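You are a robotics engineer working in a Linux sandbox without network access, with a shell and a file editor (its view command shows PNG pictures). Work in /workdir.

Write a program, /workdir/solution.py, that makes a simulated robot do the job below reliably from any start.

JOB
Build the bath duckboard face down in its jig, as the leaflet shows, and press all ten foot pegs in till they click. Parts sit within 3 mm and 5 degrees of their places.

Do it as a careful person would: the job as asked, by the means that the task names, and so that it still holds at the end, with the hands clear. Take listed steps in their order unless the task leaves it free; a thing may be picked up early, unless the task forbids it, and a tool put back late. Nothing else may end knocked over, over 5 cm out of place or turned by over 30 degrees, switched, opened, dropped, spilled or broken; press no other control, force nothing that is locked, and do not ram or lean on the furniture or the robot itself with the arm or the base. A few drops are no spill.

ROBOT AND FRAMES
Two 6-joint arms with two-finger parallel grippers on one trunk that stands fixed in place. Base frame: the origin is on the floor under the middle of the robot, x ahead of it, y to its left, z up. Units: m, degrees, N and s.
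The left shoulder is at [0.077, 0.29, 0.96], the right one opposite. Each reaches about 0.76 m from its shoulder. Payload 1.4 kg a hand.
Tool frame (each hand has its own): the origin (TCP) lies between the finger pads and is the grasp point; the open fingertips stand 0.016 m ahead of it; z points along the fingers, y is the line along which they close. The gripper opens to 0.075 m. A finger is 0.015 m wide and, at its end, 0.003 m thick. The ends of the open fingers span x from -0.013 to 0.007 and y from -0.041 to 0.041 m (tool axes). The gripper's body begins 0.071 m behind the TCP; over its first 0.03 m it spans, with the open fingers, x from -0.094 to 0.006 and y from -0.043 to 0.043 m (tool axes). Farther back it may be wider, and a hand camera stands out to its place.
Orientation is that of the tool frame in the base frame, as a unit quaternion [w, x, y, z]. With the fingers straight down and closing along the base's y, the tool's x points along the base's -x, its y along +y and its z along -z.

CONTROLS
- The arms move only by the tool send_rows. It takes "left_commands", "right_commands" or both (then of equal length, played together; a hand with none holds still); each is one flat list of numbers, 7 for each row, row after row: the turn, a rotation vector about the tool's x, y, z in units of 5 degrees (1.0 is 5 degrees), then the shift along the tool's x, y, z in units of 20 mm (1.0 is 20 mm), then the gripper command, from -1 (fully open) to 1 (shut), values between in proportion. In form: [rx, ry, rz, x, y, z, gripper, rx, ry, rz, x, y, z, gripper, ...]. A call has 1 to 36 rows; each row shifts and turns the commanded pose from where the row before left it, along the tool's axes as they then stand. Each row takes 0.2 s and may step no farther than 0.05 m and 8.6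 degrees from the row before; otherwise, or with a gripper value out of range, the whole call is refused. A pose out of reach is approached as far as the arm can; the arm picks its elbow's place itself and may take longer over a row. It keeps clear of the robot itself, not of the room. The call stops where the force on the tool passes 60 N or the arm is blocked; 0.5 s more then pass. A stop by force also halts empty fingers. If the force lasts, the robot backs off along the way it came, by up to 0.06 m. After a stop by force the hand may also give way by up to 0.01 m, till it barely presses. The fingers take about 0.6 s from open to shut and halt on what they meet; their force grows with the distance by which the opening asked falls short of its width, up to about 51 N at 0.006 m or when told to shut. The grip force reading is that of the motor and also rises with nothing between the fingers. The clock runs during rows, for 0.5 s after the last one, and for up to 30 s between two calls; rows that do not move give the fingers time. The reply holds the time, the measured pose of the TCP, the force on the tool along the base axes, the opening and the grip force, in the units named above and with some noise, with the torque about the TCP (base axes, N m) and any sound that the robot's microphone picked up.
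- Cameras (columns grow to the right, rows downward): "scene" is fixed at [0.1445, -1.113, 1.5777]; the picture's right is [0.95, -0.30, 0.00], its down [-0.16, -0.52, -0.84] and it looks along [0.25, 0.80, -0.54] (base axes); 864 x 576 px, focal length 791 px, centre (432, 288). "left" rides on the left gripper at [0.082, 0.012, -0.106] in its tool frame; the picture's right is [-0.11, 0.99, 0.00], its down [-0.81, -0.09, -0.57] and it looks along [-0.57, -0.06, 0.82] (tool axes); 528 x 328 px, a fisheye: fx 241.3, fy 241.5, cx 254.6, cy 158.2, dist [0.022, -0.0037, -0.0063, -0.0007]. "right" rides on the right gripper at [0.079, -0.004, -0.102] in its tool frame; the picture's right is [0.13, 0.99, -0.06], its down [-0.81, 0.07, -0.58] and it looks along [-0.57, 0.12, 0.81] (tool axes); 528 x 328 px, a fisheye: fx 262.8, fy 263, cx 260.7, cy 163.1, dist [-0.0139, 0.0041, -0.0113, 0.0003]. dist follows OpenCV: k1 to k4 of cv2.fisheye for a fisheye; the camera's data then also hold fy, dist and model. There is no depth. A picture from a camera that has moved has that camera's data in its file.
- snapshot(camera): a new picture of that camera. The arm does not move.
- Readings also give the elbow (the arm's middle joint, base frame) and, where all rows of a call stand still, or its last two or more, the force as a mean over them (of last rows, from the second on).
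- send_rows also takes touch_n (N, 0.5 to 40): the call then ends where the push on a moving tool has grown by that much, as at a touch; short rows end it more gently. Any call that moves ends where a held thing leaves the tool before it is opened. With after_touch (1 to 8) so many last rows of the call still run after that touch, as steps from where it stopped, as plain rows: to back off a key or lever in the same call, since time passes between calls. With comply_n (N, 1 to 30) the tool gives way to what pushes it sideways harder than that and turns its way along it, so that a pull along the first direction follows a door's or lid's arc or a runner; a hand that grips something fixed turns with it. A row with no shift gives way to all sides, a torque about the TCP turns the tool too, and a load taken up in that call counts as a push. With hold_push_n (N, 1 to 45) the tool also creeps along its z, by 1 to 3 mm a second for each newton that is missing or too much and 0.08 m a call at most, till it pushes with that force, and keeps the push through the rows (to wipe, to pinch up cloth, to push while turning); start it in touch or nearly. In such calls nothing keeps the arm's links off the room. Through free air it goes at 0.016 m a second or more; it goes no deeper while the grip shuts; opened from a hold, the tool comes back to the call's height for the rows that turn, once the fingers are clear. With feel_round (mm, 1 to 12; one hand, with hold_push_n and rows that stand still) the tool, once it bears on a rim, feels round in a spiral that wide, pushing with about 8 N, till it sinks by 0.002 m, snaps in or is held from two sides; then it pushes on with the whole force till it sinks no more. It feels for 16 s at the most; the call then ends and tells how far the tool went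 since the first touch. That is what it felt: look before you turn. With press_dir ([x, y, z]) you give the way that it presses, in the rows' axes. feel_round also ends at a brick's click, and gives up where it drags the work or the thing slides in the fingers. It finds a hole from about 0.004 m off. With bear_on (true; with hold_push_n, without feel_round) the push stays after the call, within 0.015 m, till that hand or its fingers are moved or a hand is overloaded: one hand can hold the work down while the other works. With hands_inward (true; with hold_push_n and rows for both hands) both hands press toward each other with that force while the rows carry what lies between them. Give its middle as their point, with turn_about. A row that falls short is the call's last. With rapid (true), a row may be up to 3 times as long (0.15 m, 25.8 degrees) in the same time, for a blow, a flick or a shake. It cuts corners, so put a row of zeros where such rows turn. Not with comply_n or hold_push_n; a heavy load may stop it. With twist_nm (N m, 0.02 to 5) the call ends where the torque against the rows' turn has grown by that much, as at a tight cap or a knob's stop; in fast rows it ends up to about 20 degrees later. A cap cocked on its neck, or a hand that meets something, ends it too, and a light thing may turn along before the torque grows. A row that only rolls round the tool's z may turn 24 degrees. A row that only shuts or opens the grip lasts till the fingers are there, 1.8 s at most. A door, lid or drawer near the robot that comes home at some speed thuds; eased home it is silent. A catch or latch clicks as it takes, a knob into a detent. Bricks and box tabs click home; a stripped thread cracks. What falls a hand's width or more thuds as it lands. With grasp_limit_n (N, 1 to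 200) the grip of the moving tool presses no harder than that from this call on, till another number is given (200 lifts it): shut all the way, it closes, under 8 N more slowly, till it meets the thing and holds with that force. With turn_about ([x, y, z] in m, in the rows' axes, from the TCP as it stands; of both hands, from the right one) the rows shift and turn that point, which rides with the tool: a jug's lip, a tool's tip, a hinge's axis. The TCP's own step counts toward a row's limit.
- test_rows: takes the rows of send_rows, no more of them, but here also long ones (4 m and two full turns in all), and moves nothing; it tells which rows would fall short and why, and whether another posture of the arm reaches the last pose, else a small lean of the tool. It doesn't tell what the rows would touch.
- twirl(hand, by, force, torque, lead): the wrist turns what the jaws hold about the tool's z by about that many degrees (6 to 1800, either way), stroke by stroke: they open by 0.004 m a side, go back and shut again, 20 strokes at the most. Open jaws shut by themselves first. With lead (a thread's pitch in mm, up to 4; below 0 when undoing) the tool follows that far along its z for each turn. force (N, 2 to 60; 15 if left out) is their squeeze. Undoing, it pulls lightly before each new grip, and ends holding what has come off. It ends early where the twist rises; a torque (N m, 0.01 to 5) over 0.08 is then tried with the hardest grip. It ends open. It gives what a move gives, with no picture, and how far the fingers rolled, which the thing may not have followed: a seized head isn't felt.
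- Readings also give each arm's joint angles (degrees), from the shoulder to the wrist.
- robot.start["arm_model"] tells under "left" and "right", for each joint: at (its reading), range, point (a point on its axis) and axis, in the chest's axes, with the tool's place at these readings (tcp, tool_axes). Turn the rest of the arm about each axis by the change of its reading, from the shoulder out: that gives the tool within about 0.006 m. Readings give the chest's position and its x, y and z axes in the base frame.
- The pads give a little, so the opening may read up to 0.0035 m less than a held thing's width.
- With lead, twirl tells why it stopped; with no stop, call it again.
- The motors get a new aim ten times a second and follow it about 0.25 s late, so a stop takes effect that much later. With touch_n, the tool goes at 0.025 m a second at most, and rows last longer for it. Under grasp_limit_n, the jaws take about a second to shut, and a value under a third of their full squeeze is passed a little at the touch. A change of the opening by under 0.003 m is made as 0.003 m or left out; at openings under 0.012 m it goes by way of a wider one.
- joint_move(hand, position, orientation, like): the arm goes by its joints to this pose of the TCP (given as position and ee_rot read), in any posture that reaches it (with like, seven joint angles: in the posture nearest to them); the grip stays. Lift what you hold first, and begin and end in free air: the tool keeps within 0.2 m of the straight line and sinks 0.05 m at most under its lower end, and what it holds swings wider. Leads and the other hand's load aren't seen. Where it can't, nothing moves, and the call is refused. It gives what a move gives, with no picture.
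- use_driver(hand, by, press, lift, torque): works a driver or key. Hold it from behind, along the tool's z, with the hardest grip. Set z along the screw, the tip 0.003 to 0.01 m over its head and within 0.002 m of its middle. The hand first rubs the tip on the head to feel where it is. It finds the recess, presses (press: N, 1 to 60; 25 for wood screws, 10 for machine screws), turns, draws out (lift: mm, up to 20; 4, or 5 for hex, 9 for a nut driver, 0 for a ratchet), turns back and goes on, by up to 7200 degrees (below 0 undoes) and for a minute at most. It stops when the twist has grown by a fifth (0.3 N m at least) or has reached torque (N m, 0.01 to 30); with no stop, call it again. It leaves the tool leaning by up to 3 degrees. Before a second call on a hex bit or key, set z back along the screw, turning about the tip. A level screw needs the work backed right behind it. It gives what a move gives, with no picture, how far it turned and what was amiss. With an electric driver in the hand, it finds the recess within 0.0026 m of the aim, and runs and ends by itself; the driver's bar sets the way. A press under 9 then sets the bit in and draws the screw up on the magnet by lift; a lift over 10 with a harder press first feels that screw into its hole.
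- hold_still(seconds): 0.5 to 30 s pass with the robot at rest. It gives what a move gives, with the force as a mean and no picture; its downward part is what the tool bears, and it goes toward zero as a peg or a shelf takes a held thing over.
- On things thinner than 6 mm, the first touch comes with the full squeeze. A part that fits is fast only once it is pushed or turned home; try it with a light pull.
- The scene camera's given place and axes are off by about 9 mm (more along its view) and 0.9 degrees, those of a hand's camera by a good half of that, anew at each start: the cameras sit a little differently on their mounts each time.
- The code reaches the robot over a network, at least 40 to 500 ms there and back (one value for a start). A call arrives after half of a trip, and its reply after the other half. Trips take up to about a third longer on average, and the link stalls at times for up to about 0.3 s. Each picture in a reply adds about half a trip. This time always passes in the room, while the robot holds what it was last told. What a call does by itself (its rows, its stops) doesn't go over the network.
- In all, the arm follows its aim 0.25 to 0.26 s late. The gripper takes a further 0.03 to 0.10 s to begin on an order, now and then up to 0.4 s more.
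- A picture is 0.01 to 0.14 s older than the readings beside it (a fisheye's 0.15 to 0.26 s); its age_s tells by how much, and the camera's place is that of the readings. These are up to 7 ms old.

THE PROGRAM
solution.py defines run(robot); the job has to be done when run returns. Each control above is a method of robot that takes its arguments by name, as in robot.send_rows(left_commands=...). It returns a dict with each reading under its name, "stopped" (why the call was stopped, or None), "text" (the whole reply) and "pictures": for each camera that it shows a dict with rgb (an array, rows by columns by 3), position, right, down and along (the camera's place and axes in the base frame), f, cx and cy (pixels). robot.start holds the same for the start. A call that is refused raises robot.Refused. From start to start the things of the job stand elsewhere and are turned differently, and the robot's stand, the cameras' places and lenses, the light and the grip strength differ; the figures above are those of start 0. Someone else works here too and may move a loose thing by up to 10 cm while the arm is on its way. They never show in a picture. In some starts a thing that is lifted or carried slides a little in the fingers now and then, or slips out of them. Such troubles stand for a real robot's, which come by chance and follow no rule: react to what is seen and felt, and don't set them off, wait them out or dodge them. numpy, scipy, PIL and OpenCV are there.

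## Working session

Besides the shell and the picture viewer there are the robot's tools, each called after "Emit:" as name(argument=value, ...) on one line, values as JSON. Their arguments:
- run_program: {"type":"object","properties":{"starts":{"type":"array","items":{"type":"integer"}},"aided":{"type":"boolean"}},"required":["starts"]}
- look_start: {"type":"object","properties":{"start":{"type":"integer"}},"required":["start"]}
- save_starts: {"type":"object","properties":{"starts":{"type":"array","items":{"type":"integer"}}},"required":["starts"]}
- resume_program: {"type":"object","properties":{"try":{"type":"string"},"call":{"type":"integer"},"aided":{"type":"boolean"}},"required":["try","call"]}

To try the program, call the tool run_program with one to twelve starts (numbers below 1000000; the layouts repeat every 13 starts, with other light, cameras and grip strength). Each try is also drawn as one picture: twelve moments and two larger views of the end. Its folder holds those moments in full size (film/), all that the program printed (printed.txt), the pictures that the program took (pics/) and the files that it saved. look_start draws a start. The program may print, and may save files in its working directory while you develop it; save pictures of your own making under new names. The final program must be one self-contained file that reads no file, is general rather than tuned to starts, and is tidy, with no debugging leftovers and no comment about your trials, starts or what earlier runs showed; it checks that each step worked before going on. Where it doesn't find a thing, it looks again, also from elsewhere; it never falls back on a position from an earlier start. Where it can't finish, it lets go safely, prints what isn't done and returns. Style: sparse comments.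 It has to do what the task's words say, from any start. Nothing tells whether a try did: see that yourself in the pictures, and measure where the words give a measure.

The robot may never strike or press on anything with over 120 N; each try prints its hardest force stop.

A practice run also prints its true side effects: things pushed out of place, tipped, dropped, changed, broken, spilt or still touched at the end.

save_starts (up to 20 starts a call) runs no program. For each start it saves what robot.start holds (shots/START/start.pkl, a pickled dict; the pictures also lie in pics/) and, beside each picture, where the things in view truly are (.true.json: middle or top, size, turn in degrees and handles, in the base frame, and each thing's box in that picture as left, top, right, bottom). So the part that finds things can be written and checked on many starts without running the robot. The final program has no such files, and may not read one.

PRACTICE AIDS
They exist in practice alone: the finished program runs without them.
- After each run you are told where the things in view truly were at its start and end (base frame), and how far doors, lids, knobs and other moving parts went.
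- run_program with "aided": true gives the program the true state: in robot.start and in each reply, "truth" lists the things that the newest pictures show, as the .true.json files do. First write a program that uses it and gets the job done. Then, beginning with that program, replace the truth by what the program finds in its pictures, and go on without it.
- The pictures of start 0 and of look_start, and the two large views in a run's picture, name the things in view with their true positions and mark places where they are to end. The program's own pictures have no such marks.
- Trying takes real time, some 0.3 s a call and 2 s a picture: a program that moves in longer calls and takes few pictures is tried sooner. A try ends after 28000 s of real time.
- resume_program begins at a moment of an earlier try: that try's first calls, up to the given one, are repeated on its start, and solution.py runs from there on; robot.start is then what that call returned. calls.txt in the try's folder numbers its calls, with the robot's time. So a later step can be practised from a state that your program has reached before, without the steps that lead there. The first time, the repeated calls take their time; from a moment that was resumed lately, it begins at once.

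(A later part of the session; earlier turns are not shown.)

```bash
cd /workdir && wc src/*.py && cat build.sh
```

```text
   115    636   5299 src/arm.py
    94    571   4393 src/belief.py
    55    298   2633 src/cam.py
    61    391   3136 src/debug.py
   189   1340   9872 src/find.py
    85    589   4497 src/fit.py
   194   1192  10312 src/job.py
   128    628   4306 src/kin.py
    61    378   2774 src/old_fit.py
    80    408   3442 src/old_pegs.py
   301   2023  16502 src/pegs.py
    90    510   3541 src/plan.py
   139    999   7133 src/shapes.py
   222   1324  11644 src/world.py
    12     79    873 src/x1.py
    38    330   2652 src/x10.py
    12     53    428 src/x11.py
    31    241   2020 src/x12.py
    29    247   2098 src/x13.py
    31    175   1807 src/x2.py
    21    167   1156 src/x3.py
    21    100   1367 src/x4.py
    18     85   1063 src/x5.py
    16    121    996 src/x6.py
    21    118   1015 src/x7.py
    49    354   2832 src/x8.py
    15    117    990 src/x9.py
    47    328   2481 src/x_probe.py
  2175  13802 111262 total
#!/bin/bash
# build.sh [extra]: development build (with notes); see final.sh for the clean one
cd /workdir; cat src/{kin,cam,shapes,fit,find,belief,arm,plan,world,job,pegs}.py $1 src/debug.py > solution.py; python -c "import ast;ast.parse(open('solution.py').read())"
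```

```bash
cd /workdir && cat src/kin.py src/cam.py src/shapes.py src/belief.py
```

```text
import collections
import contextlib
import copy
import itertools

import cv2
import numpy as np
from numpy.linalg import inv, norm
from scipy import ndimage
from scipy.optimize import linear_sum_assignment
from scipy.sparse import csgraph
from scipy.spatial.transform import Rotation

UP = np.array([0.0, 0.0, 1.0])
DEG = np.pi / 180
BASES = {"left": np.array([0.06, 0.3, 0.96]), "right": np.array([0.06, -0.3, 0.96])}
LINKS = np.array([0.02, 0.264, 0.25224, 0.074])
CRANK = -13.76 * DEG
TOOL = np.array([0.044, 0.0, 0.1663])
LOWEST = np.array([-140, -80, 20, -87, -85, -116]) * DEG
HIGHEST = np.array([140, 116, 170, 87, 85, 116]) * DEG


def unit(v):
    return v / norm(v, axis=-1, keepdims=True)


def rot(vector):
    return cv2.Rodrigues(np.asarray(vector, float))[0]


def rotvec(matrix):
    return Rotation.from_matrix(matrix).as_rotvec()


def wrap(angle, period=2 * np.pi):
    return (angle + period / 2) % period - period / 2


def heading(yaw):
    return np.array([np.cos(yaw), np.sin(yaw), 0.0])


def pose(R, p):
    T = np.zeros(np.broadcast_shapes(np.shape(R)[:-2], np.shape(p)[:-1]) + (4, 4))
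    T[..., :3, :3], T[..., :3, 3], T[..., 3, 3] = R, p, 1
    return T


def apply(T, points):
    return np.asarray(points) @ np.swapaxes(T[..., :3, :3], -1, -2) + (T[:3, 3] if T.ndim == 2 else T[..., None, :3, 3])


def nudge(step):
    return pose(rot(step[:3]), step[3:6])


def six(T):
    return np.r_[rotvec(T[:3, :3]), T[:3, 3]]


def shift(vector):
    return pose(np.eye(3), vector)


def yaw_of(T):
    return np.arctan2(T[1, 0], T[0, 0])


def about(axis, angle):
    """Turns about a base axis (0, 1 or 2), for one angle or an array of them."""
    angle = np.asarray(angle, float)
    i, j = (axis + 1) % 3, (axis + 2) % 3
    R = np.zeros(angle.shape + (3, 3))
    R[..., axis, axis] = 1
    R[..., i, i] = R[..., j, j] = np.cos(angle)
    R[..., j, i], R[..., i, j] = np.sin(angle), -np.sin(angle)
    return R


def tool_axes(yaw, tilt=0.0, lean=0.0):
    """Fingers down, then tilted ahead about their closing line, then leant to the left."""
    return about(2, yaw) @ about(0, lean) @ about(1, np.pi - np.asarray(tilt))


def joints_at(side, q):
    """Shoulder, elbow and the two wrist points."""
    out = heading(q[0])
    angles = np.array([np.pi / 2, q[1], q[1] + q[2] + CRANK, q[1] + q[2] + q[3]])[:, None]
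    return BASES[side] + np.cumsum(LINKS[:, None] * (np.sin(angles) * out + np.cos(angles) * UP), 0)


def forward(side, q):
    R = about(2, q[0]) @ about(1, q[1] + q[2] + q[3]) @ about(0, -q[4]) @ about(2, q[5])
    return pose(R, joints_at(side, q)[3] + R @ TOOL)


def inverse(side, T):
    """Joint angles for one tool pose or many."""
    R = T[..., :3, :3]
    wrist = T[..., :3, 3] - R @ TOOL - BASES[side]
    yaw = np.arctan2(wrist[..., 1], wrist[..., 0])
    local = about(2, -yaw) @ R
    pitch = np.arctan2(local[..., 0, 2], local[..., 2, 2]) % (2 * np.pi)
    r = np.hypot(wrist[..., 0], wrist[..., 1]) - LINKS[0] - LINKS[3] * np.sin(pitch)
    z = wrist[..., 2] - LINKS[3] * np.cos(pitch)
    upper, fore = LINKS[1:3]
    bend = np.arccos(np.clip((r * r + z * z - upper ** 2 - fore ** 2) / (2 * upper * fore), -1, 1))
    lift = np.arctan2(r, z) - np.arctan2(fore * np.sin(bend), upper + fore * np.cos(bend))
    return np.stack([yaw, lift, bend - CRANK, pitch - lift - bend + CRANK, np.arcsin(np.clip(local[..., 1, 2], -1, 1)),
                     np.arctan2(local[..., 1, 0], local[..., 1, 1])], -1)


def jacobian(side, q, point=(0, 0, 0)):
    """Shift of a tool point (rows 0-2) and turn (rows 3-5) per joint, in base axes."""
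    T, (shoulder, elbow, wrist, flange) = forward(side, q), joints_at(side, q)
    across = heading(q[0] + np.pi / 2)
    axes = np.array([UP, across, across, across, np.cross(unit(flange - wrist), across), T[:3, 2]])
    pivots = np.array([BASES[side], shoulder, elbow, wrist, flange, flange])
    return np.r_[np.cross(axes, apply(T, point) - pivots).T, axes.T]


def levers(q):
    """Lever of the hand's weight about each joint."""
    upper, fore, hand = np.moveaxis(np.cumsum(q[..., 1:4], -1), -1, 0)
    wrist = 0.14 * np.sin(hand)
    elbow = wrist + LINKS[2] * np.sin(fore + CRANK)
    return np.stack([0 * hand, elbow + LINKS[1] * np.sin(upper), elbow, wrist, 0.07 * np.sin(q[..., 4]), 0 * hand], -1)


class View:
    """A picture with its lens; T is the camera's pose in the room."""

    def __init__(self, picture):
        self.rgb = cv2.GaussianBlur(np.asarray(picture["rgb"], np.float32), (0, 0), 0.6)
        self.faintest = 1 + 2 * np.percentile(np.abs(self.rgb[:, 1:] - self.rgb[:, :-1]).mean(2), 50)
        axes = np.array([picture[k] for k in ("right", "down", "along")], float).T
        self.T = pose(Rotation.from_matrix(axes).as_matrix(), picture["position"])
        self.focal = np.array([picture["f"], picture.get("fy", picture["f"])], float)
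        self.centre = np.array([picture["cx"], picture["cy"]], float) - 0.5
        self.dist = np.asarray(picture["dist"], float) if picture.get("model") == "fisheye" else None
        self.usable = np.zeros(self.rgb.shape[:2], np.float32)
        self.usable[3:-3, 3:-3] = 1
        if self.dist is not None:
            v, u = np.indices(self.usable.shape)
            self.usable[np.hypot(u - u.mean(), v - v.mean()) > 0.95 * u.mean()] = 0

    def bend(self, angle):
        a2, k = angle * angle, self.dist
        return angle * (1 + a2 * (k[0] + a2 * (k[1] + a2 * (k[2] + a2 * k[3]))))

    def project(self, points):
        local = apply(inv(self.T), points)
        if self.dist is None:
            return local[..., :2] / np.maximum(local[..., 2:], 0.02) * self.focal + self.centre
        radius = np.maximum(np.hypot(local[..., 0], local[..., 1]), 1e-9)
        angle = np.arctan2(radius, local[..., 2])
        bent = self.bend(np.minimum(angle, 1.25)) + np.maximum(angle - 1.25, 0)
        return local[..., :2] * (bent / radius)[..., None] * self.focal + self.centre

    def on_level(self, points, z):
        """Where the sight lines through points meet a level."""
        rays = points - self.T[:3, 3]
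        return self.T[:3, 3] + rays * (z - self.T[2, 3]) / rays[..., 2:]

    def without(self, lumps, grow=3):
        """The same view with the outlines of some convex point sets ruled out."""
        other = copy.copy(self)
        other.usable = self.usable.copy()
        for lump in lumps:
            lump = lump[apply(inv(self.T), lump)[:, 2] > 0.005]
            if len(lump) > 2:
                hull = cv2.convexHull(np.int32(np.round(self.project(lump))))
                cv2.fillConvexPoly(other.usable, hull, 0)
                cv2.polylines(other.usable, [hull], True, 0, 2 * grow)
        return other


def sample(image, uv):
    uv = np.asarray(uv, np.float32)
    if uv.ndim == 2:
        return sample(image, uv[None])[0] if len(uv) else np.zeros((0,) + image.shape[2:])
    return cv2.remap(image, uv, None, cv2.INTER_LINEAR)


DARK, BRIGHT, ANY = 1, -1, 0
CORNERS = np.mgrid[-1:2:2, -1:2:2, -1:2:2].reshape(3, -1).T
PLATE, MAT = 0.010, 0.008
PITCH, SPAN = 0.042, 0.065
SLAT, BATTEN, BLOCK = (0.24, 0.032, 0.014), (0.224, 0.024, 0.018), (0.173, 0.126, 0.025)
NOTCH, BORE = 0.004, 0.00345
HEAD_R, HEAD_H, SHANK_R, PEG_L = 0.0085, 0.010, 0.003, 0.032
HEAD = -HEAD_H / 2 * UP
SLAT_HOLES = np.array([[-SPAN, 0, 0], [SPAN, 0, 0]])
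BATTEN_HOLES = np.array([[k * PITCH, 0, 0] for k in range(-2, 3)])
BLOCK_HOLES = np.array([[(k // 3 - 1.5) * 0.048, (1 - k % 3) * 0.048, 0] for k in range(10)])


class Shape:
    """Edge samples of a rigid thing, and the boxes it is made of. Its origin is the middle of its top."""

    def __init__(self, scale=1.0):
        self.scale, self.rows, self.boxes = scale, [], []

    def edge(self, a, b, faces, outward, kind, gap):
        length = norm(b - a)
        count = max(1, int(length / gap))
        margin = min(0.0025, 0.4 * length) / length
        for t in (np.linspace(margin, 1 - margin, count) if count > 1 else [0.5]):
            self.rows.append(np.concatenate([a + t * (b - a), (b - a) / length, *faces, outward, [kind]]))

    def box(self, centre, size, kind, gap, top_only=False):
        centre, half, axes = np.asarray(centre, float), np.asarray(size) / 2, np.eye(3)
        self.boxes.append(np.r_[centre, half])
        for k, i, j in ((0, 1, 2), (1, 0, 2), (2, 0, 1)):
            for a, b in itertools.product((-axes[i], axes[i]), (-axes[j], axes[j])):
                middle, along = centre + half * (a + b), half[k] * axes[k]
                if not top_only:
                    self.edge(middle - along, middle + along, (a, b), a + b, kind, gap)
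                elif b[2] > 0:
                    self.edge(middle - along, middle + along, (UP, -UP), a, kind, gap)

    def holes(self, centres, count):
        for centre, angle in itertools.product(centres, np.arange(count) * 2 * np.pi / count):
            out = heading(angle)
            self.rows.append(np.concatenate([centre + BORE * out, heading(angle + np.pi / 2), UP, -UP, out, [DARK]]))

    def done(self):
        self.rows, self.boxes = np.array(self.rows), np.reshape(self.boxes, (-1, 6)) * self.scale
        self.rows[:, :3] *= self.scale
        return self

    def outline(self, eye):
        """Points, tangents, outward directions and kinds of the edges that an eye sees."""
        point, tangent, a, b, outward, kind = np.split(self.rows, [3, 6, 9, 12, 15], axis=1)
        sight = eye - point
        keep = (sight * a).sum(1) * (sight * b).sum(1) < 0
        keep[keep] = ~self.hides(eye, point[keep], -1e-4)
        return point[keep], tangent[keep], outward[keep], kind[keep, 0]

    def hides(self, eye, points, grow):
        rays = points - eye
        rays = np.where(np.abs(rays) < 1e-9, 1e-9, rays)[:, None]
        middle, half = (self.boxes[:, :3] - eye) / rays, (self.boxes[:, 3:] + grow) / np.abs(rays)
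        enter, leave = (middle - half).max(2), (middle + half).min(2)
        return ((enter < leave) & (enter > 0) & (enter < 1)).any(1)

    def distance(self, points):
        beyond = np.abs(points[..., None, :] - self.boxes[:, :3]) - self.boxes[:, 3:]
        return (norm(np.maximum(beyond, 0), axis=-1) + np.minimum(beyond.max(-1), 0)).min(-1)


class PegShape(Shape):
    """A round head, and below it a shank with a ball end."""

    def __init__(self, scale):
        super().__init__(scale)
        self.boxes = scale * np.array([[0, 0, -HEAD_H / 2, 0.9 * HEAD_R, 0.9 * HEAD_R, HEAD_H / 2],
                                       [0, 0, -PEG_L / 2, SHANK_R, SHANK_R, PEG_L / 2]])

    def outline(self, eye):
        eye, rows = eye / self.scale, []
        across, ball = unit(np.cross(UP, eye) + 1e-9), (SHANK_R - PEG_L) * UP
        for z, face in ((0, 1), (-HEAD_H, -1)):
            for out in map(heading, np.arange(28) * np.pi / 14):
                point = HEAD_R * out + z * UP
                behind_shank = face < 0 and eye[2] < z and abs(point @ across) < SHANK_R + 0.001
                if (eye - point) @ out * face * (eye[2] - z) < 0 and not behind_shank:
                    rows.append([*point, -out[1], out[0], 0, *(out + face * UP), DARK])
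        for out in (across, -across):
            rows += [[*(HEAD_R * out - z * UP), *UP, *out, DARK] for z in np.linspace(0.2, 0.8, 4) * HEAD_H]
            for z in np.linspace(-HEAD_H - 0.003, ball[2], 9):
                point = SHANK_R * out + z * UP
                rows.append([*point, *UP, *out, ANY])
        onward = unit(np.cross(across, eye - ball))
        for angle in np.linspace(0.15, 0.85, 6) * np.pi:
            out = np.cos(angle) * across + np.sin(angle) * onward
            rows.append([*(ball + SHANK_R * out), *(np.cos(angle) * onward - np.sin(angle) * across), *out, ANY])
        point, tangent, outward, kind = np.split(np.array(rows), [3, 6, 9], axis=1)
        crossing = point + (eye - point) * (-HEAD_H - point[:, 2:]) / (eye[2] - point[:, 2:] + 1e-9)
        keep = (kind[:, 0] == DARK) | (eye[2] < -HEAD_H) | (np.hypot(*crossing.T[:2]) > HEAD_R + 0.001)
        return point[keep] * self.scale, tangent[keep], outward[keep], kind[keep, 0]


def jig_shape(scale):
    shape = Shape(scale)
    shape.box([0, 0, -PLATE / 2], [0.2682, 0.2382, PLATE], BRIGHT, 0.014, top_only=True)
    for end in (-1, 1):
        shape.box([end * 0.125, 0, 0.00265], [0.0079, 0.1992, 0.0053], DARK, 0.012)
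        for k in range(6):
            shape.box([end * 0.105, (k - 2.5) * PITCH, 0.00265], [0.0193, 0.0083, 0.0053], DARK, 0.0056)
        for side, pair in itertools.product((-1, 1), (-1, 1)):
            shape.box([end * SPAN + pair * 0.0165, side * 0.108, 0.0103], [0.0075, 0.009, 0.0206], DARK, 0.0044)
    return shape.done()


def drilled_shape(scale, size, holes):
    shape = Shape(scale)
    shape.box([0, 0, -size[2] / 2], size, ANY, 0.01, top_only=True)
    shape.holes(holes, 16 if len(holes) < 3 else 10)
    return shape.done()


def finger_shape(width):
    shape = Shape()
    front = np.array([[7, -0.3, 16], [7, 2.8, 16], [7, 7.6, -10.9], [7, 19.0, -38.2]]) / 1000
    back = np.array([[-4.2, -0.4, 16], [-63.9, 2.95, -50]]) / 1000
    for mirror in np.array([[1, 1, 1], [1, -1, 1]]):
        for (a, b), outward, gap in ((front[:2], UP, 0.003), (front[1:3], [0, 1, 0], 0.0025),
                                     (front[2:], [0, 1, 0], 0.0028), (back, [0, -1, 0], 0.007)):
            a, b = ([a, b] + np.array([0, width / 2, 0])) * mirror
            shape.edge(a, b, (UP, -UP), outward * mirror, DARK, gap)
    return shape.done()


def hand_lumps(width):
    """The fingers and the gripper's body as convex point sets in the tool frame."""
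    levels = [(0.016, -0.005, 0.003), (-0.011, -0.030, 0.0078), (-0.052, -0.068, 0.025), (-0.066, -0.085, 0.025)]
    rings = [np.array([[x, width / 2 + y, z] for x in np.linspace(0.007, back, 4) for y in (0, thick)])
             for z, back, thick in levels]
    lumps = [np.r_[a, b] * [1, side, 1] for a, b in zip(rings, rings[1:]) for side in (-1, 1)]
    return lumps + [np.mgrid[-0.094:0.007:4j, -0.055:0.055:5j, -0.11:-0.062:2j].reshape(3, -1).T]


class Belief:
    """Kalman estimate of the parts' scale, the jig's place and the errors of the arms and cameras."""

    def __init__(self, scene_pose):
        mm = 0.001
        spreads = {"scale": [0.04], "level": [0.015], "jig": [0.1] * 3,
                   "scene": [0.7 * DEG] * 3 + [6 * mm, 6 * mm, 12 * mm]}
        for side in BASES:
            spreads.update({(side, "base"): [0.3 * DEG] * 3 + [4 * mm] * 3,
                            (side, "joints"): np.array([1, 1, 1, 3, 2.5, 3]) * DEG,
                            (side, "sag"): np.array([0.01, 2, 3, 4, 4, 0.01]) * DEG,
                            (side, "play"): np.full(6, 0.1 * DEG),
                            (side, "tool"): [0.6 * DEG] * 3 + [1.5 * mm] * 3,
                            (side, "drift"): np.array([0.12, 0.08, 0.1, 0.2, 0.2, 0.2]) * DEG})
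        ends = np.cumsum([len(s) for s in spreads.values()])
        self.index = {key: np.arange(end - len(s), end) for (key, s), end in zip(spreads.items(), ends)}
        self.spread = np.concatenate(list(spreads.values()))
        self.x, self.P = np.zeros(ends[-1]), np.diag(self.spread ** 2)
        self.x[:2] = 0.97, 0.745
        self.scene_pose, self.mounts = scene_pose, {}

    @property
    def scale(self):
        return self.x[0]

    @property
    def level(self):
        """Height of the mat's top."""
        return self.x[1]

    def hand(self, side, q, way=0.0, x=None):
        """True tool pose at motor angles q, when the joints last moved the given way."""
        x = self.x if x is None else x
        base, joints, sag, play, tool, drift = (x[self.index[side, key]] for key in
                                                ("base", "joints", "sag", "play", "tool", "drift"))
        T = forward(side, q + joints + sag * levers(q) - play * way + drift)
        T[:3, 3] -= BASES[side]
        return pose(rot(base[:3]), base[3:] + BASES[side]) @ T @ nudge(tool)

    def motors(self, side, T):
        """Motor angles for one true tool pose or many."""
        base, joints, sag, tool, drift = (self.x[self.index[side, key]] for key in ("base", "joints", "sag", "tool", "drift"))
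        q = inverse(side, shift(BASES[side]) @ inv(pose(rot(base[:3]), base[3:] + BASES[side])) @ T @ inv(nudge(tool)))
        q = q - joints - drift
        return q - sag * levers(q - sag * levers(q))

    def camera(self, name, state, x=None):
        x = self.x if x is None else x
        if name == "scene":
            return self.scene_pose @ nudge(x[self.index["scene"]])
        return self.hand(name, *state, x) @ self.mounts[name]

    def jig(self, x=None):
        scale, level, px, py, yaw = (self.x if x is None else x)[:5]
        return pose(about(2, yaw), [px, py, level + scale * PLATE])

    def put_jig(self, T):
        k = self.index["jig"]
        self.x[k] = T[0, 3], T[1, 3], self.x[k[2]] + wrap(yaw_of(T) - self.x[k[2]], np.pi)
        self.P[k], self.P[:, k] = 0, 0
        self.loosen_jig(0.015)

    def loosen_jig(self, distance):
        k = self.index["jig"]
        self.P[k, k] += np.array([distance, distance, distance / 0.2]) ** 2

    def moved(self, side, travel):
        k, keep = self.index[side, "drift"], np.exp(-0.1 - travel / (25 * DEG))
        self.x[k] *= keep
        self.P[k] *= keep
        self.P[:, k] *= keep
        self.P[k, k] += (1 - keep ** 2) * self.spread[k] ** 2

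    def expect(self, camera, state):
        """How each unknown shifts the jig as that camera sees it, and the doubt that follows."""
        frame = inv(self.jig()) @ self.camera(camera, state)
        H = np.zeros((6, len(self.x)))
        for key, index in self.index.items():
            if key in ("scale", "level", "jig", camera) or key[0] == camera:
                for k in index:
                    x = self.x.copy()
                    x[k] += 1e-5
                    seen = inv(self.camera(camera, state, x)) @ self.jig(x)
                    seen[:3, 3] *= self.x[0] / x[0]
                    H[:, k] = six(frame @ seen) / 1e-5
        return H, H @ self.P @ H.T + covariance([0.12, 0.12, 0.05, 0.2, 0.2, 0.4])

    def update(self, H, doubt, found):
        gain = self.P @ H.T
        self.x = self.x + gain @ np.linalg.solve(doubt, found.step)
        self.P = self.P - gain @ np.linalg.solve(found.information @ doubt + np.eye(6), found.information) @ gain.T
        self.P = (self.P + self.P.T) / 2
```

```bash
cd /workdir && cat src/arm.py src/plan.py
```

```text
OPEN = 0.075
STIFFNESS = np.array([80, 80, 80, 20, 20, 20])
DITHER = np.array([0.52, 0.85, -0.72, 0.6, -0.55, 0.4]) * DEG
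FRICTION = np.array([0.25, 1.0, 0.45, 0.35, 0.5, 0.3]) * DEG
FADE = np.linspace(2.5, 0.9, 10)


class Failure(Exception):
    """A step did not work out."""


class Arm:
    """Moves one arm by true poses. A fading dither frees its joints from their friction."""

    def __init__(self, robot, side, belief):
        self.robot, self.side, self.belief = robot, side, belief
        self.q, self.bias, self.way = np.zeros(6), np.zeros(6), np.zeros(6)
        self.read(robot.start)
        self.aim = forward(side, self.q)
        self.opening, self.goal = OPEN, self.q
        self.held, self.hold = None, None

    @property
    def T(self):
        return self.belief.hand(self.side, self.q, self.way)

    def motors(self, T):
        return self.belief.motors(self.side, T)

    def read(self, reply):
        angles = np.delete(reply[self.side + "_joint angles"], 2) - [0, 0, 0, 0, 90, 0]
        q = angles * DEG * ([-1, 1, 1, 1, 1, -1] if self.side == "left" else [1, 1, 1, 1, -1, 1])
        T, turn = forward(self.side, q), Rotation.from_quat(np.roll(reply[self.side + "_ee_rot"], -1))
        error = np.r_[reply[self.side + "_position"] - T[:3, 3], rotvec(turn.as_matrix() @ T[:3, :3].T), np.zeros(6)]
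        weight = np.repeat([8, 1, 1.3], [3, 3, 6])
        q += np.linalg.lstsq(np.r_[jacobian(self.side, q), np.eye(6)] * weight[:, None], error * weight, rcond=None)[0]
        self.belief.moved(self.side, np.abs(q - self.q).max())
        self.q, self.width, self.reply = q, reply[self.side + "_grip_width"], reply

    def send(self, commands, **options):
        """Plays joint commands as rows; returns all that the replies said."""
        rows, said = [], ""
        for q in commands:
            goal = forward(self.side, np.clip(q, LOWEST - 2 * DEG, HIGHEST + 2 * DEG))
            step = six(inv(self.aim) @ goal)
            for left in range(int(max(norm(step[:3]) / (8.4 * DEG), norm(step[3:]) / 0.048)) + 1, 0, -1):
                step = six(inv(self.aim) @ goal) / left
                self.aim = self.aim @ nudge(step)
                rows.append([*step[:3] / (5 * DEG), *step[3:] / 0.02, 1 - 2 * self.opening / OPEN])
        for first in range(0, len(rows), 36):
            self.read(self.robot.send_rows(**{self.side + "_commands": np.ravel(rows[first:first + 36]).tolist()}, **options))
            said += self.reply["text"]
            if self.reply["stopped"]:
                note("STOP", self.reply["stopped"])
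                self.aim, self.goal = forward(self.side, self.q), self.q
                raise Failure(self.reply["stopped"])
        return said

    def follow(self, path, shake=0.0, fade=True, load=0.0):
        """Runs along motor angles, with a dither on the way and one that fades at the end."""
        sizes = np.r_[np.full(len(path), shake), FADE if fade else [], 0]
        path = np.r_[path, [path[-1]] * (len(sizes) - len(path))]
        self.goal = path[-1]
        said = self.send(path - self.bias + load + np.outer(sizes * (-1) ** np.arange(len(sizes))[::-1], DITHER))
        self.way = np.tanh((self.goal + load - self.q) / (0.3 * DEG)) * (not fade)
        return said

    def line(self, poses, pace):
        start, path = self.belief.hand(self.side, self.goal), []
        for T in poses:
            step = six(inv(start) @ T)
            count = int(max(norm(step[3:]), 0.15 * norm(step[:3])) / pace) + 1
            path += [start @ nudge(step * k / count) for k in range(1, count + 1)]
            start = T
        return self.motors(np.array(path))

    def glide(self, *poses, pace=0.004, fade=True, push=0.0):
        """Goes through poses in straight lines, bearing down by push newtons."""
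        return self.follow(self.line(poses, pace), 1.9, fade, self.load(-push * UP))

    def slide(self, T, pace=0.003):
        """Goes straight without a dither, the commands ahead by the joints' friction."""
        path = self.line([T], pace)
        self.way, self.goal = np.tanh((path[-1] - self.goal) / (0.15 * DEG)), path[-1]
        self.send(path - self.bias + FRICTION * self.way)

    def learn(self, gain):
        """In free air, takes note of how far the joints hang off their commands."""
        self.bias += gain * np.clip(self.q - self.goal, -DEG, DEG)

    def settle(self, T):
        self.glide(T, pace=0.006)
        self.learn(0.3)

    def rise(self, height, pace=0.006):
        self.goal = self.q
        self.glide(self.T, shift(height * UP) @ self.T, pace=pace, fade=False)

    def lift(self, height):
        self.goal = self.q
        self.slide(shift(height * UP) @ self.T, 0.005)

    def bear(self, forces):
        """Presses down with the fingertips, by each force for one row."""
        return self.send([self.goal - self.bias + self.load(-force * UP, PADS) for force in forces])

    def load(self, force, point=(0, 0, 0)):
        """The lead of the commands that makes a tool point push with this force."""
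        return jacobian(self.side, self.q, point)[:3].T @ force / STIFFNESS

    def grip(self, opening, limit=200):
        self.opening = opening
        return self.send([inverse(self.side, self.aim)] * (2 if opening else 5), grasp_limit_n=limit)


PADS = np.array([0.001, 0, 0.011])


class Thing:
    def __init__(self, kind, shape, T):
        self.kind, self.shape, self.T = kind, shape, T
        self.doubt, self.sure = None, True

    @property
    def place(self):
        return self.T[:3, 3]

    def lumps(self):
        """Short convex pieces that together cover it."""
        pieces = []
        for box in self.shape.boxes:
            count = int(box[3] / 0.012) + 1
            pieces += [apply(self.T, box[:3] + box[3:] * ([2 * k + 1 - count, 0, 0] + CORNERS) / [count, 1, 1])
                       for k in range(count)]
        return pieces


def solid(size, T):
    shape = Shape()
    shape.box([0, 0, 0], size, ANY, 1.0)
    return Thing("furniture", shape.done(), T)


def hand_balls(width):
    """Points (tool frame) with radii that outline the hand, its camera and its wrist."""
    balls = []
    for z in (16, 12, 7, 2, -4, -11, -20, -30, -41, -52):
        back, thick = np.interp(-z, [-16, 11, 52], [-6, -30, -68]), np.interp(-z, [-16, 11, 52], [3, 7.7, 24.5])
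        for x, y in itertools.product(np.linspace(7, back, 3 if z > 5 else 5), (0, thick)):
            balls += [[x, side * (500 * width + y), z, 0 if z > 0 else 2] for side in (-1, 1)]
    balls += [[x, y, -73, 7] for x in (-92, -45, 4) for y in np.linspace(-45, 45, 7)]
    balls += [[79, y, -120, 22] for y in (-6, 14)] + [[40, 0, -135, 12], [-44, 0, -120, 45], [-44, 0, -190, 50]]
    return np.array(balls) / 1000


def clearance(poses, balls, things, floor):
    """Least distance of the balls from the things and the floor, for each pose."""
    points = apply(poses, balls[:, :3])
    gaps = np.minimum(points[..., 2] - floor, 0.1)
    for thing in things:
        local = apply(inv(thing.T), points)
        near = (np.abs(local) < (np.abs(thing.shape.boxes[:, :3]) + thing.shape.boxes[:, 3:]).max(0) + 0.07).all(-1)
        gaps[near] = np.minimum(gaps[near], thing.shape.distance(local[near]))
    return (gaps - balls[:, 3]).min(-1, initial=0.1)


def strain(arm, poses, lift=0.04):
    """A cost that grows near the joints' limits, at these poses and just above them."""
    room = np.inf
    for q in (arm.motors(poses), arm.motors(shift(lift * UP) @ poses)):
        room = np.minimum(room, np.minimum(q - LOWEST, HIGHEST - q))
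    cost = (np.maximum(1 - room / (np.array([10, 10, 22, 10, 15, 15]) * DEG), 0) ** 2).sum(-1)
    return np.where(room.min(-1) > 1.5 * DEG, 2 * cost, np.inf)


def crowding(gap, wanted=0.003):
    return np.where(gap > -0.0015, 3 * np.maximum(1 - gap / wanted, 0) ** 2, np.inf)


def cheapest(costs, extra):
    """Index and cost of the best choice; the dear extra cost is worked out only as far as needed."""
    order = np.argsort(costs)[:np.isfinite(costs).sum()]
    best, least = None, np.inf
    for first in range(0, min(len(order), 3000), 100):
        some = order[first:first + 100]
        if costs[some[0]] >= least:
            break
        total = costs[some] + extra(some)
        if total.min() < least:
            best, least = some[total.argmin()], total.min()
    return best, least


def choices(*axes):
    return [axis.ravel() for axis in np.meshgrid(*axes, indexing="ij")]


def tips_at(R, middle, lowest, width):
    """Tool poses with the pads' ends over a point and the lowest fingertip corner at a height."""
    corners = np.array([[x, side * width / 2, 0.016] for x in (-0.005, 0.007) for side in (-1, 1)])
    T = pose(R, middle - R @ PADS)
    T[..., 2, 3] = lowest - (R[..., 2, :] @ corners.T).min(-1)
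    return T
```

```bash
cd /workdir && cat src/world.py
```

```text
class Bench:
    """The two arms, what they know of the things on the table, and how they get about and look."""

    def __init__(self, robot):
        self.robot = robot
        self.belief = Belief(View(robot.start["pictures"]["scene"]).T)
        self.arms = [Arm(robot, side, self.belief) for side in BASES]
        for arm in self.arms:
            self.belief.mounts[arm.side] = inv(arm.aim) @ View(robot.start["pictures"][arm.side]).T
        self.things = [solid([0.34, 0.86, 0.12], shift([0, 0, 0.81]))]
        self.jig = self.block = None

    @property
    def scale(self):
        return self.belief.scale

    @property
    def level(self):
        return self.belief.level

    def all_of(self, *kinds):
        return [thing for thing in self.things if thing.kind in kinds]

    def forget(self, stale):
        self.things = [thing for thing in self.things if thing not in stale]

    def nearest(self, point):
        return min(self.arms, key=lambda arm: norm(point - BASES[arm.side]))

    def gap(self, poses, width, skip=(), floor=None):
        things = [thing for thing in self.things if thing not in skip]
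        return clearance(poses, hand_balls(width), things, self.level if floor is None else floor)

    def swing(self, arm, q, fade=False):
        """Goes to motor angles along an arch that clears the things."""
        balls = hand_balls(arm.width)
        if arm.held:
            load = np.concatenate(Thing("load", arm.held.shape, arm.hold).lumps())
            balls = np.r_[balls, np.c_[load, np.zeros(len(load))]]
        things = [thing for thing in self.things if thing is not arm.held]
        best = None
        for arch, fold in ((0, 0), (4, 0), (8, 0), (14, 0), (14, 12), (22, 22), (35, 35), (25, 0)):
            detour = np.array([0, -arch, fold, 0, 0, 0]) * DEG
            count = int(norm((np.abs(q - arm.goal) + 2 * np.abs(detour)) * [2, 2, 1.5, 1, 1, 1]) / (7 * DEG)) + 3
            t = (1 - np.cos(np.linspace(0, np.pi, min(count, 33))))[:, None] / 2
            path = arm.goal + t * (q - arm.goal) + detour * np.abs(np.sin(np.pi * t)) ** 0.7
            gaps = clearance(np.array([self.belief.hand(arm.side, step) for step in path]), balls, things, self.level)
            short = (np.minimum(0.035, np.minimum(gaps[0] + 0.04 * t, gaps[-1] + 0.04 * (1 - t)))[:, 0] - gaps).max()
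            if best is None or short < best[0]:
                best = short, path
            if short < 0.004:
                break
        arm.follow(best[1][1:], fade=fade)

    def rest(self, arm, turn=60):
        return np.array([turn if arm.side == "left" else -turn, 0, 95, 80, 0, 0]) * DEG

    def park(self, arm, turn=60):
        if np.abs(arm.goal - self.rest(arm, turn)).max() > 3 * DEG:
            self.swing(arm, self.rest(arm, turn))

    def travel(self, arm, T):
        for other in self.arms:
            if other is not arm:
                self.park(other)
        self.swing(arm, arm.motors(T), fade=True)
        arm.learn(0.55)

    def arm_lumps(self, side, q):
        T, ball = self.belief.hand(side, q), unit(np.r_[CORNERS, np.eye(3), -np.eye(3)])
        chain = [BASES[side] - 0.08 * UP, *joints_at(side, q), apply(T, [-0.04, 0, -0.07])]
        lumps = [np.r_[a + 0.055 * ball, b + 0.055 * ball] for a, b in zip(chain, chain[1:])]
        return lumps + [np.r_[chain[-1] + 0.07 * ball, apply(T, hand_balls(OPEN)[:, :3]), apply(T, [0.08, 0, -0.12] + 0.03 * ball)]]

    def picture(self, name):
        return View(self.robot.snapshot(camera=name)["pictures"][name])

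    def locate(self, view, arm=None, state=None, width=None, count=600):
        """Masks the robot in a view, and corrects the camera's pose by the jig where that shows."""
        name = arm.side if arm else "scene"
        state = state or (arm and (arm.q, arm.way))
        view.T = self.belief.camera(name, state)
        lumps = [lump for other in self.arms if other is not arm for lump in self.arm_lumps(other.side, other.q)]
        if arm:
            lumps += [apply(self.belief.hand(name, *state), lump) for lump in hand_lumps(width or arm.width)]
            if arm.held:
                arm.held.T = arm.T @ arm.hold
        view = view.without(lumps)
        view.on_jig = None
        if self.jig:
            H, doubt = self.belief.expect(name, state)
            found = search(view, self.jig.shape, self.jig.T, doubt, self.all_of("slat", "batten", "peg"), count)
            view.on_jig = found.support > 0.6 and found.count > 35
            note("  jig", name, found.support, found.count, found.step * U6, (found.step @ inv(doubt) @ found.step))
            if view.on_jig:
                self.belief.update(H, doubt, found)
                self.follow_jig()
                view.T = self.belief.camera(name, state)
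        keep(self, view)
        return view

    def follow_jig(self):
        before = self.jig.T
        riders = [thing for thing in self.all_of("slat", "batten", "peg") if self.in_jig(thing)]
        self.jig.T, self.jig.shape = self.belief.jig(), jig_shape(self.scale)
        for thing in riders:
            thing.T = self.jig.T @ inv(before) @ thing.T

    def in_jig(self, thing):
        return (np.abs(apply(inv(self.jig.T), thing.place)) < [0.12, 0.11, 0.07]).all()

    def look(self, arm):
        return self.locate(self.picture(arm.side), arm)

    def viewpoint(self, arm, point, distance, yaw=None):
        """A tool pose from which the hand's camera looks down on a point, clear of the fingers."""
        turn, tilt, lean, squint = choices(np.arange(-180, 180, 10) * DEG, np.arange(-30, 41, 5) * DEG,
                                           np.arange(-40, 41, 10) * DEG, np.array([0, -25, 25] if distance < 0.2 else [0]) * DEG)
        R, ray = tool_axes(turn, tilt, lean), about(0, squint) @ about(1, -20 * DEG) @ UP
        ray = (R @ ray[..., None])[..., 0]
        for reach in distance + np.arange(0, 0.25, 0.03):
            poses = pose(R, point - R @ self.belief.mounts[arm.side][:3, 3] - reach * ray)
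            costs = 3 * np.arccos(np.clip(-ray[:, 2], -1, 1)) ** 2 + 0.3 * (np.abs(lean) + np.abs(squint) + strain(arm, poses, 0))
            costs += 0.1 * np.abs(arm.motors(poses) - arm.q).max(1) if yaw is None else 0.6 * np.abs(wrap(turn - yaw))
            best, _ = cheapest(costs, lambda some: np.where(self.gap(poses[some], OPEN, floor=self.level + 0.04) > 0.02, 0, np.inf))
            if best is not None:
                return poses[best]
        raise Failure("no place to look from")

    def look_at(self, arm, point, distance=0.24, yaw=None):
        self.travel(arm, self.viewpoint(arm, point, distance, yaw))
        return self.look(arm)

    def refit(self, view, thing, spread, least=0.6):
        others = [other for other in self.all_of("jig", "block", "slat", "batten", "peg") if other is not thing]
        found = search(view, thing.shape, thing.T, spread, others, 300)
        note("  refit", thing.kind, found.support, found.count, found.step * U6)
        if found.support > least and found.count > 15:
            thing.T = found.T
        return thing.T is found.T

    def see_held(self, arm, *spreads):
        view = self.look(arm)
        arm.held.T = arm.T @ arm.hold
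        if arm.width < 0.002:
            raise Failure("it is no longer in the hand")
        if any(self.refit(view, arm.held, spread, 0.65) for spread in spreads):
            arm.hold = inv(arm.T) @ arm.held.T
        return view

    def hover(self, arm, thing, grasp, spread):
        """Stops above a thing and makes sure of its place; grasp gives the tool's pose for it."""
        self.travel(arm, shift(0.033 * UP) @ grasp())
        for _ in range(3):
            if not self.refit(self.look(arm), thing, spread):
                raise Failure("it is not where it was")
            if norm((grasp() - arm.T)[:2, 3]) < 0.004 and norm(six(inv(arm.T) @ grasp())[:3]) < 3 * DEG:
                return
            arm.settle(shift(0.025 * UP) @ grasp())

    def let_go(self, arm, room=0.007):
        arm.held = None
        arm.grip(min(arm.width + room, OPEN))
        arm.rise(max(0.01, self.level + 0.08 - arm.T[2, 3]))

    def overviews(self):
        """Scene pictures, with the arms turned out of the way first one way and then others."""
        probe = View(self.robot.start["pictures"]["scene"])
        area = probe.project(np.mgrid[0.28:0.7:0.03, -0.5:0.65:0.03, self.level:self.level + 0.01].reshape(3, -1).T)
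        turns, weight = (60, 40, 80, 100, 20, 0), np.ones(len(area))
        hidden = [np.array([sample(probe.without(self.arm_lumps(arm.side, self.rest(arm, turn))).usable, area) < 0.5
                            for turn in turns]) for arm in self.arms]
        for _ in range(2):
            picks = [(masks @ weight + 2 * np.arange(len(turns))).argmin() for masks in hidden]
            for arm, pick in zip(self.arms, picks):
                self.park(arm, turns[pick])
            weight += 20 * (hidden[0][picks[0]] | hidden[1][picks[1]])
            yield self.locate(self.picture("scene"))

    def views(self):
        """Ever more pictures of the whole table: the scene camera's, then the hands'."""
        yield from self.overviews()
        for x, y in itertools.product((0.52, 0.36), (0.1, 0.3, 0.5, -0.1, -0.3, -0.45)):
            with contextlib.suppress(Failure):
                yield self.look_at(self.arms[y < 0], np.array([x, y, self.level]), 0.33)

    def seek_jig(self):
        for view in self.views():
            found = find_jig(view, self.level, self.scale)
            if found.support > 0.65 and found.count > 120:
                if not self.jig:
                    self.jig = Thing("jig", None, found.T)
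                    self.things.append(self.jig)
                self.belief.put_jig(pose(found.T[:3, :3], view.on_level(found.T[:3, 3], self.level + PLATE)))
                self.follow_jig()
                self.locate(self.picture("scene"))
                return
        raise Failure("the jig was not found")

    def calibrate(self, arm):
        """Finds where the hand's camera sits by the fingers, and the arm's errors by the jig."""
        outward = np.arctan2(*(self.jig.place - BASES[arm.side])[1::-1])
        shots = []
        for opening, distance, turn in ((0.075, 0.30, 0), (0.048, 0.25, -70), (0.021, 0.22, 0), (0.036, 0.25, 70)):
            arm.opening = opening
            self.travel(arm, self.viewpoint(arm, self.jig.place, distance, outward + turn * DEG))
            shots.append((self.picture(arm.side), (arm.q, arm.way), arm.width))
        for view, _, _ in shots:
            view.T = self.belief.mounts[arm.side]
        doubt = covariance([0.4, 0.4, 0.4, 5, 4, 5])
        guesses = [search(view, finger_shape(width), np.eye(4), doubt, count=3000).T for view, _, width in shots]
        T = max(guesses, key=lambda guess: sum(fit(view, finger_shape(width), guess, doubt / 100, reaches=(2,)).count
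                                               for view, _, width in shots))
        fits = [fit(view, finger_shape(width), np.eye(4), doubt, reaches=(3, 2, 2), step=six(T)) for view, _, width in shots]
        step = np.linalg.solve(inv(doubt) + sum(found.information for found in fits),
                               sum((found.information + inv(doubt)) @ found.step for found in fits))
        note("mount", arm.side, step * U6, [found.support for found in fits])
        self.belief.mounts[arm.side] = inv(nudge(step)) @ self.belief.mounts[arm.side]
        if sum(self.locate(view, arm, state, width, 6000).on_jig for view, state, width in shots) < 2:
            raise Failure("the jig was not seen from the hand")
```

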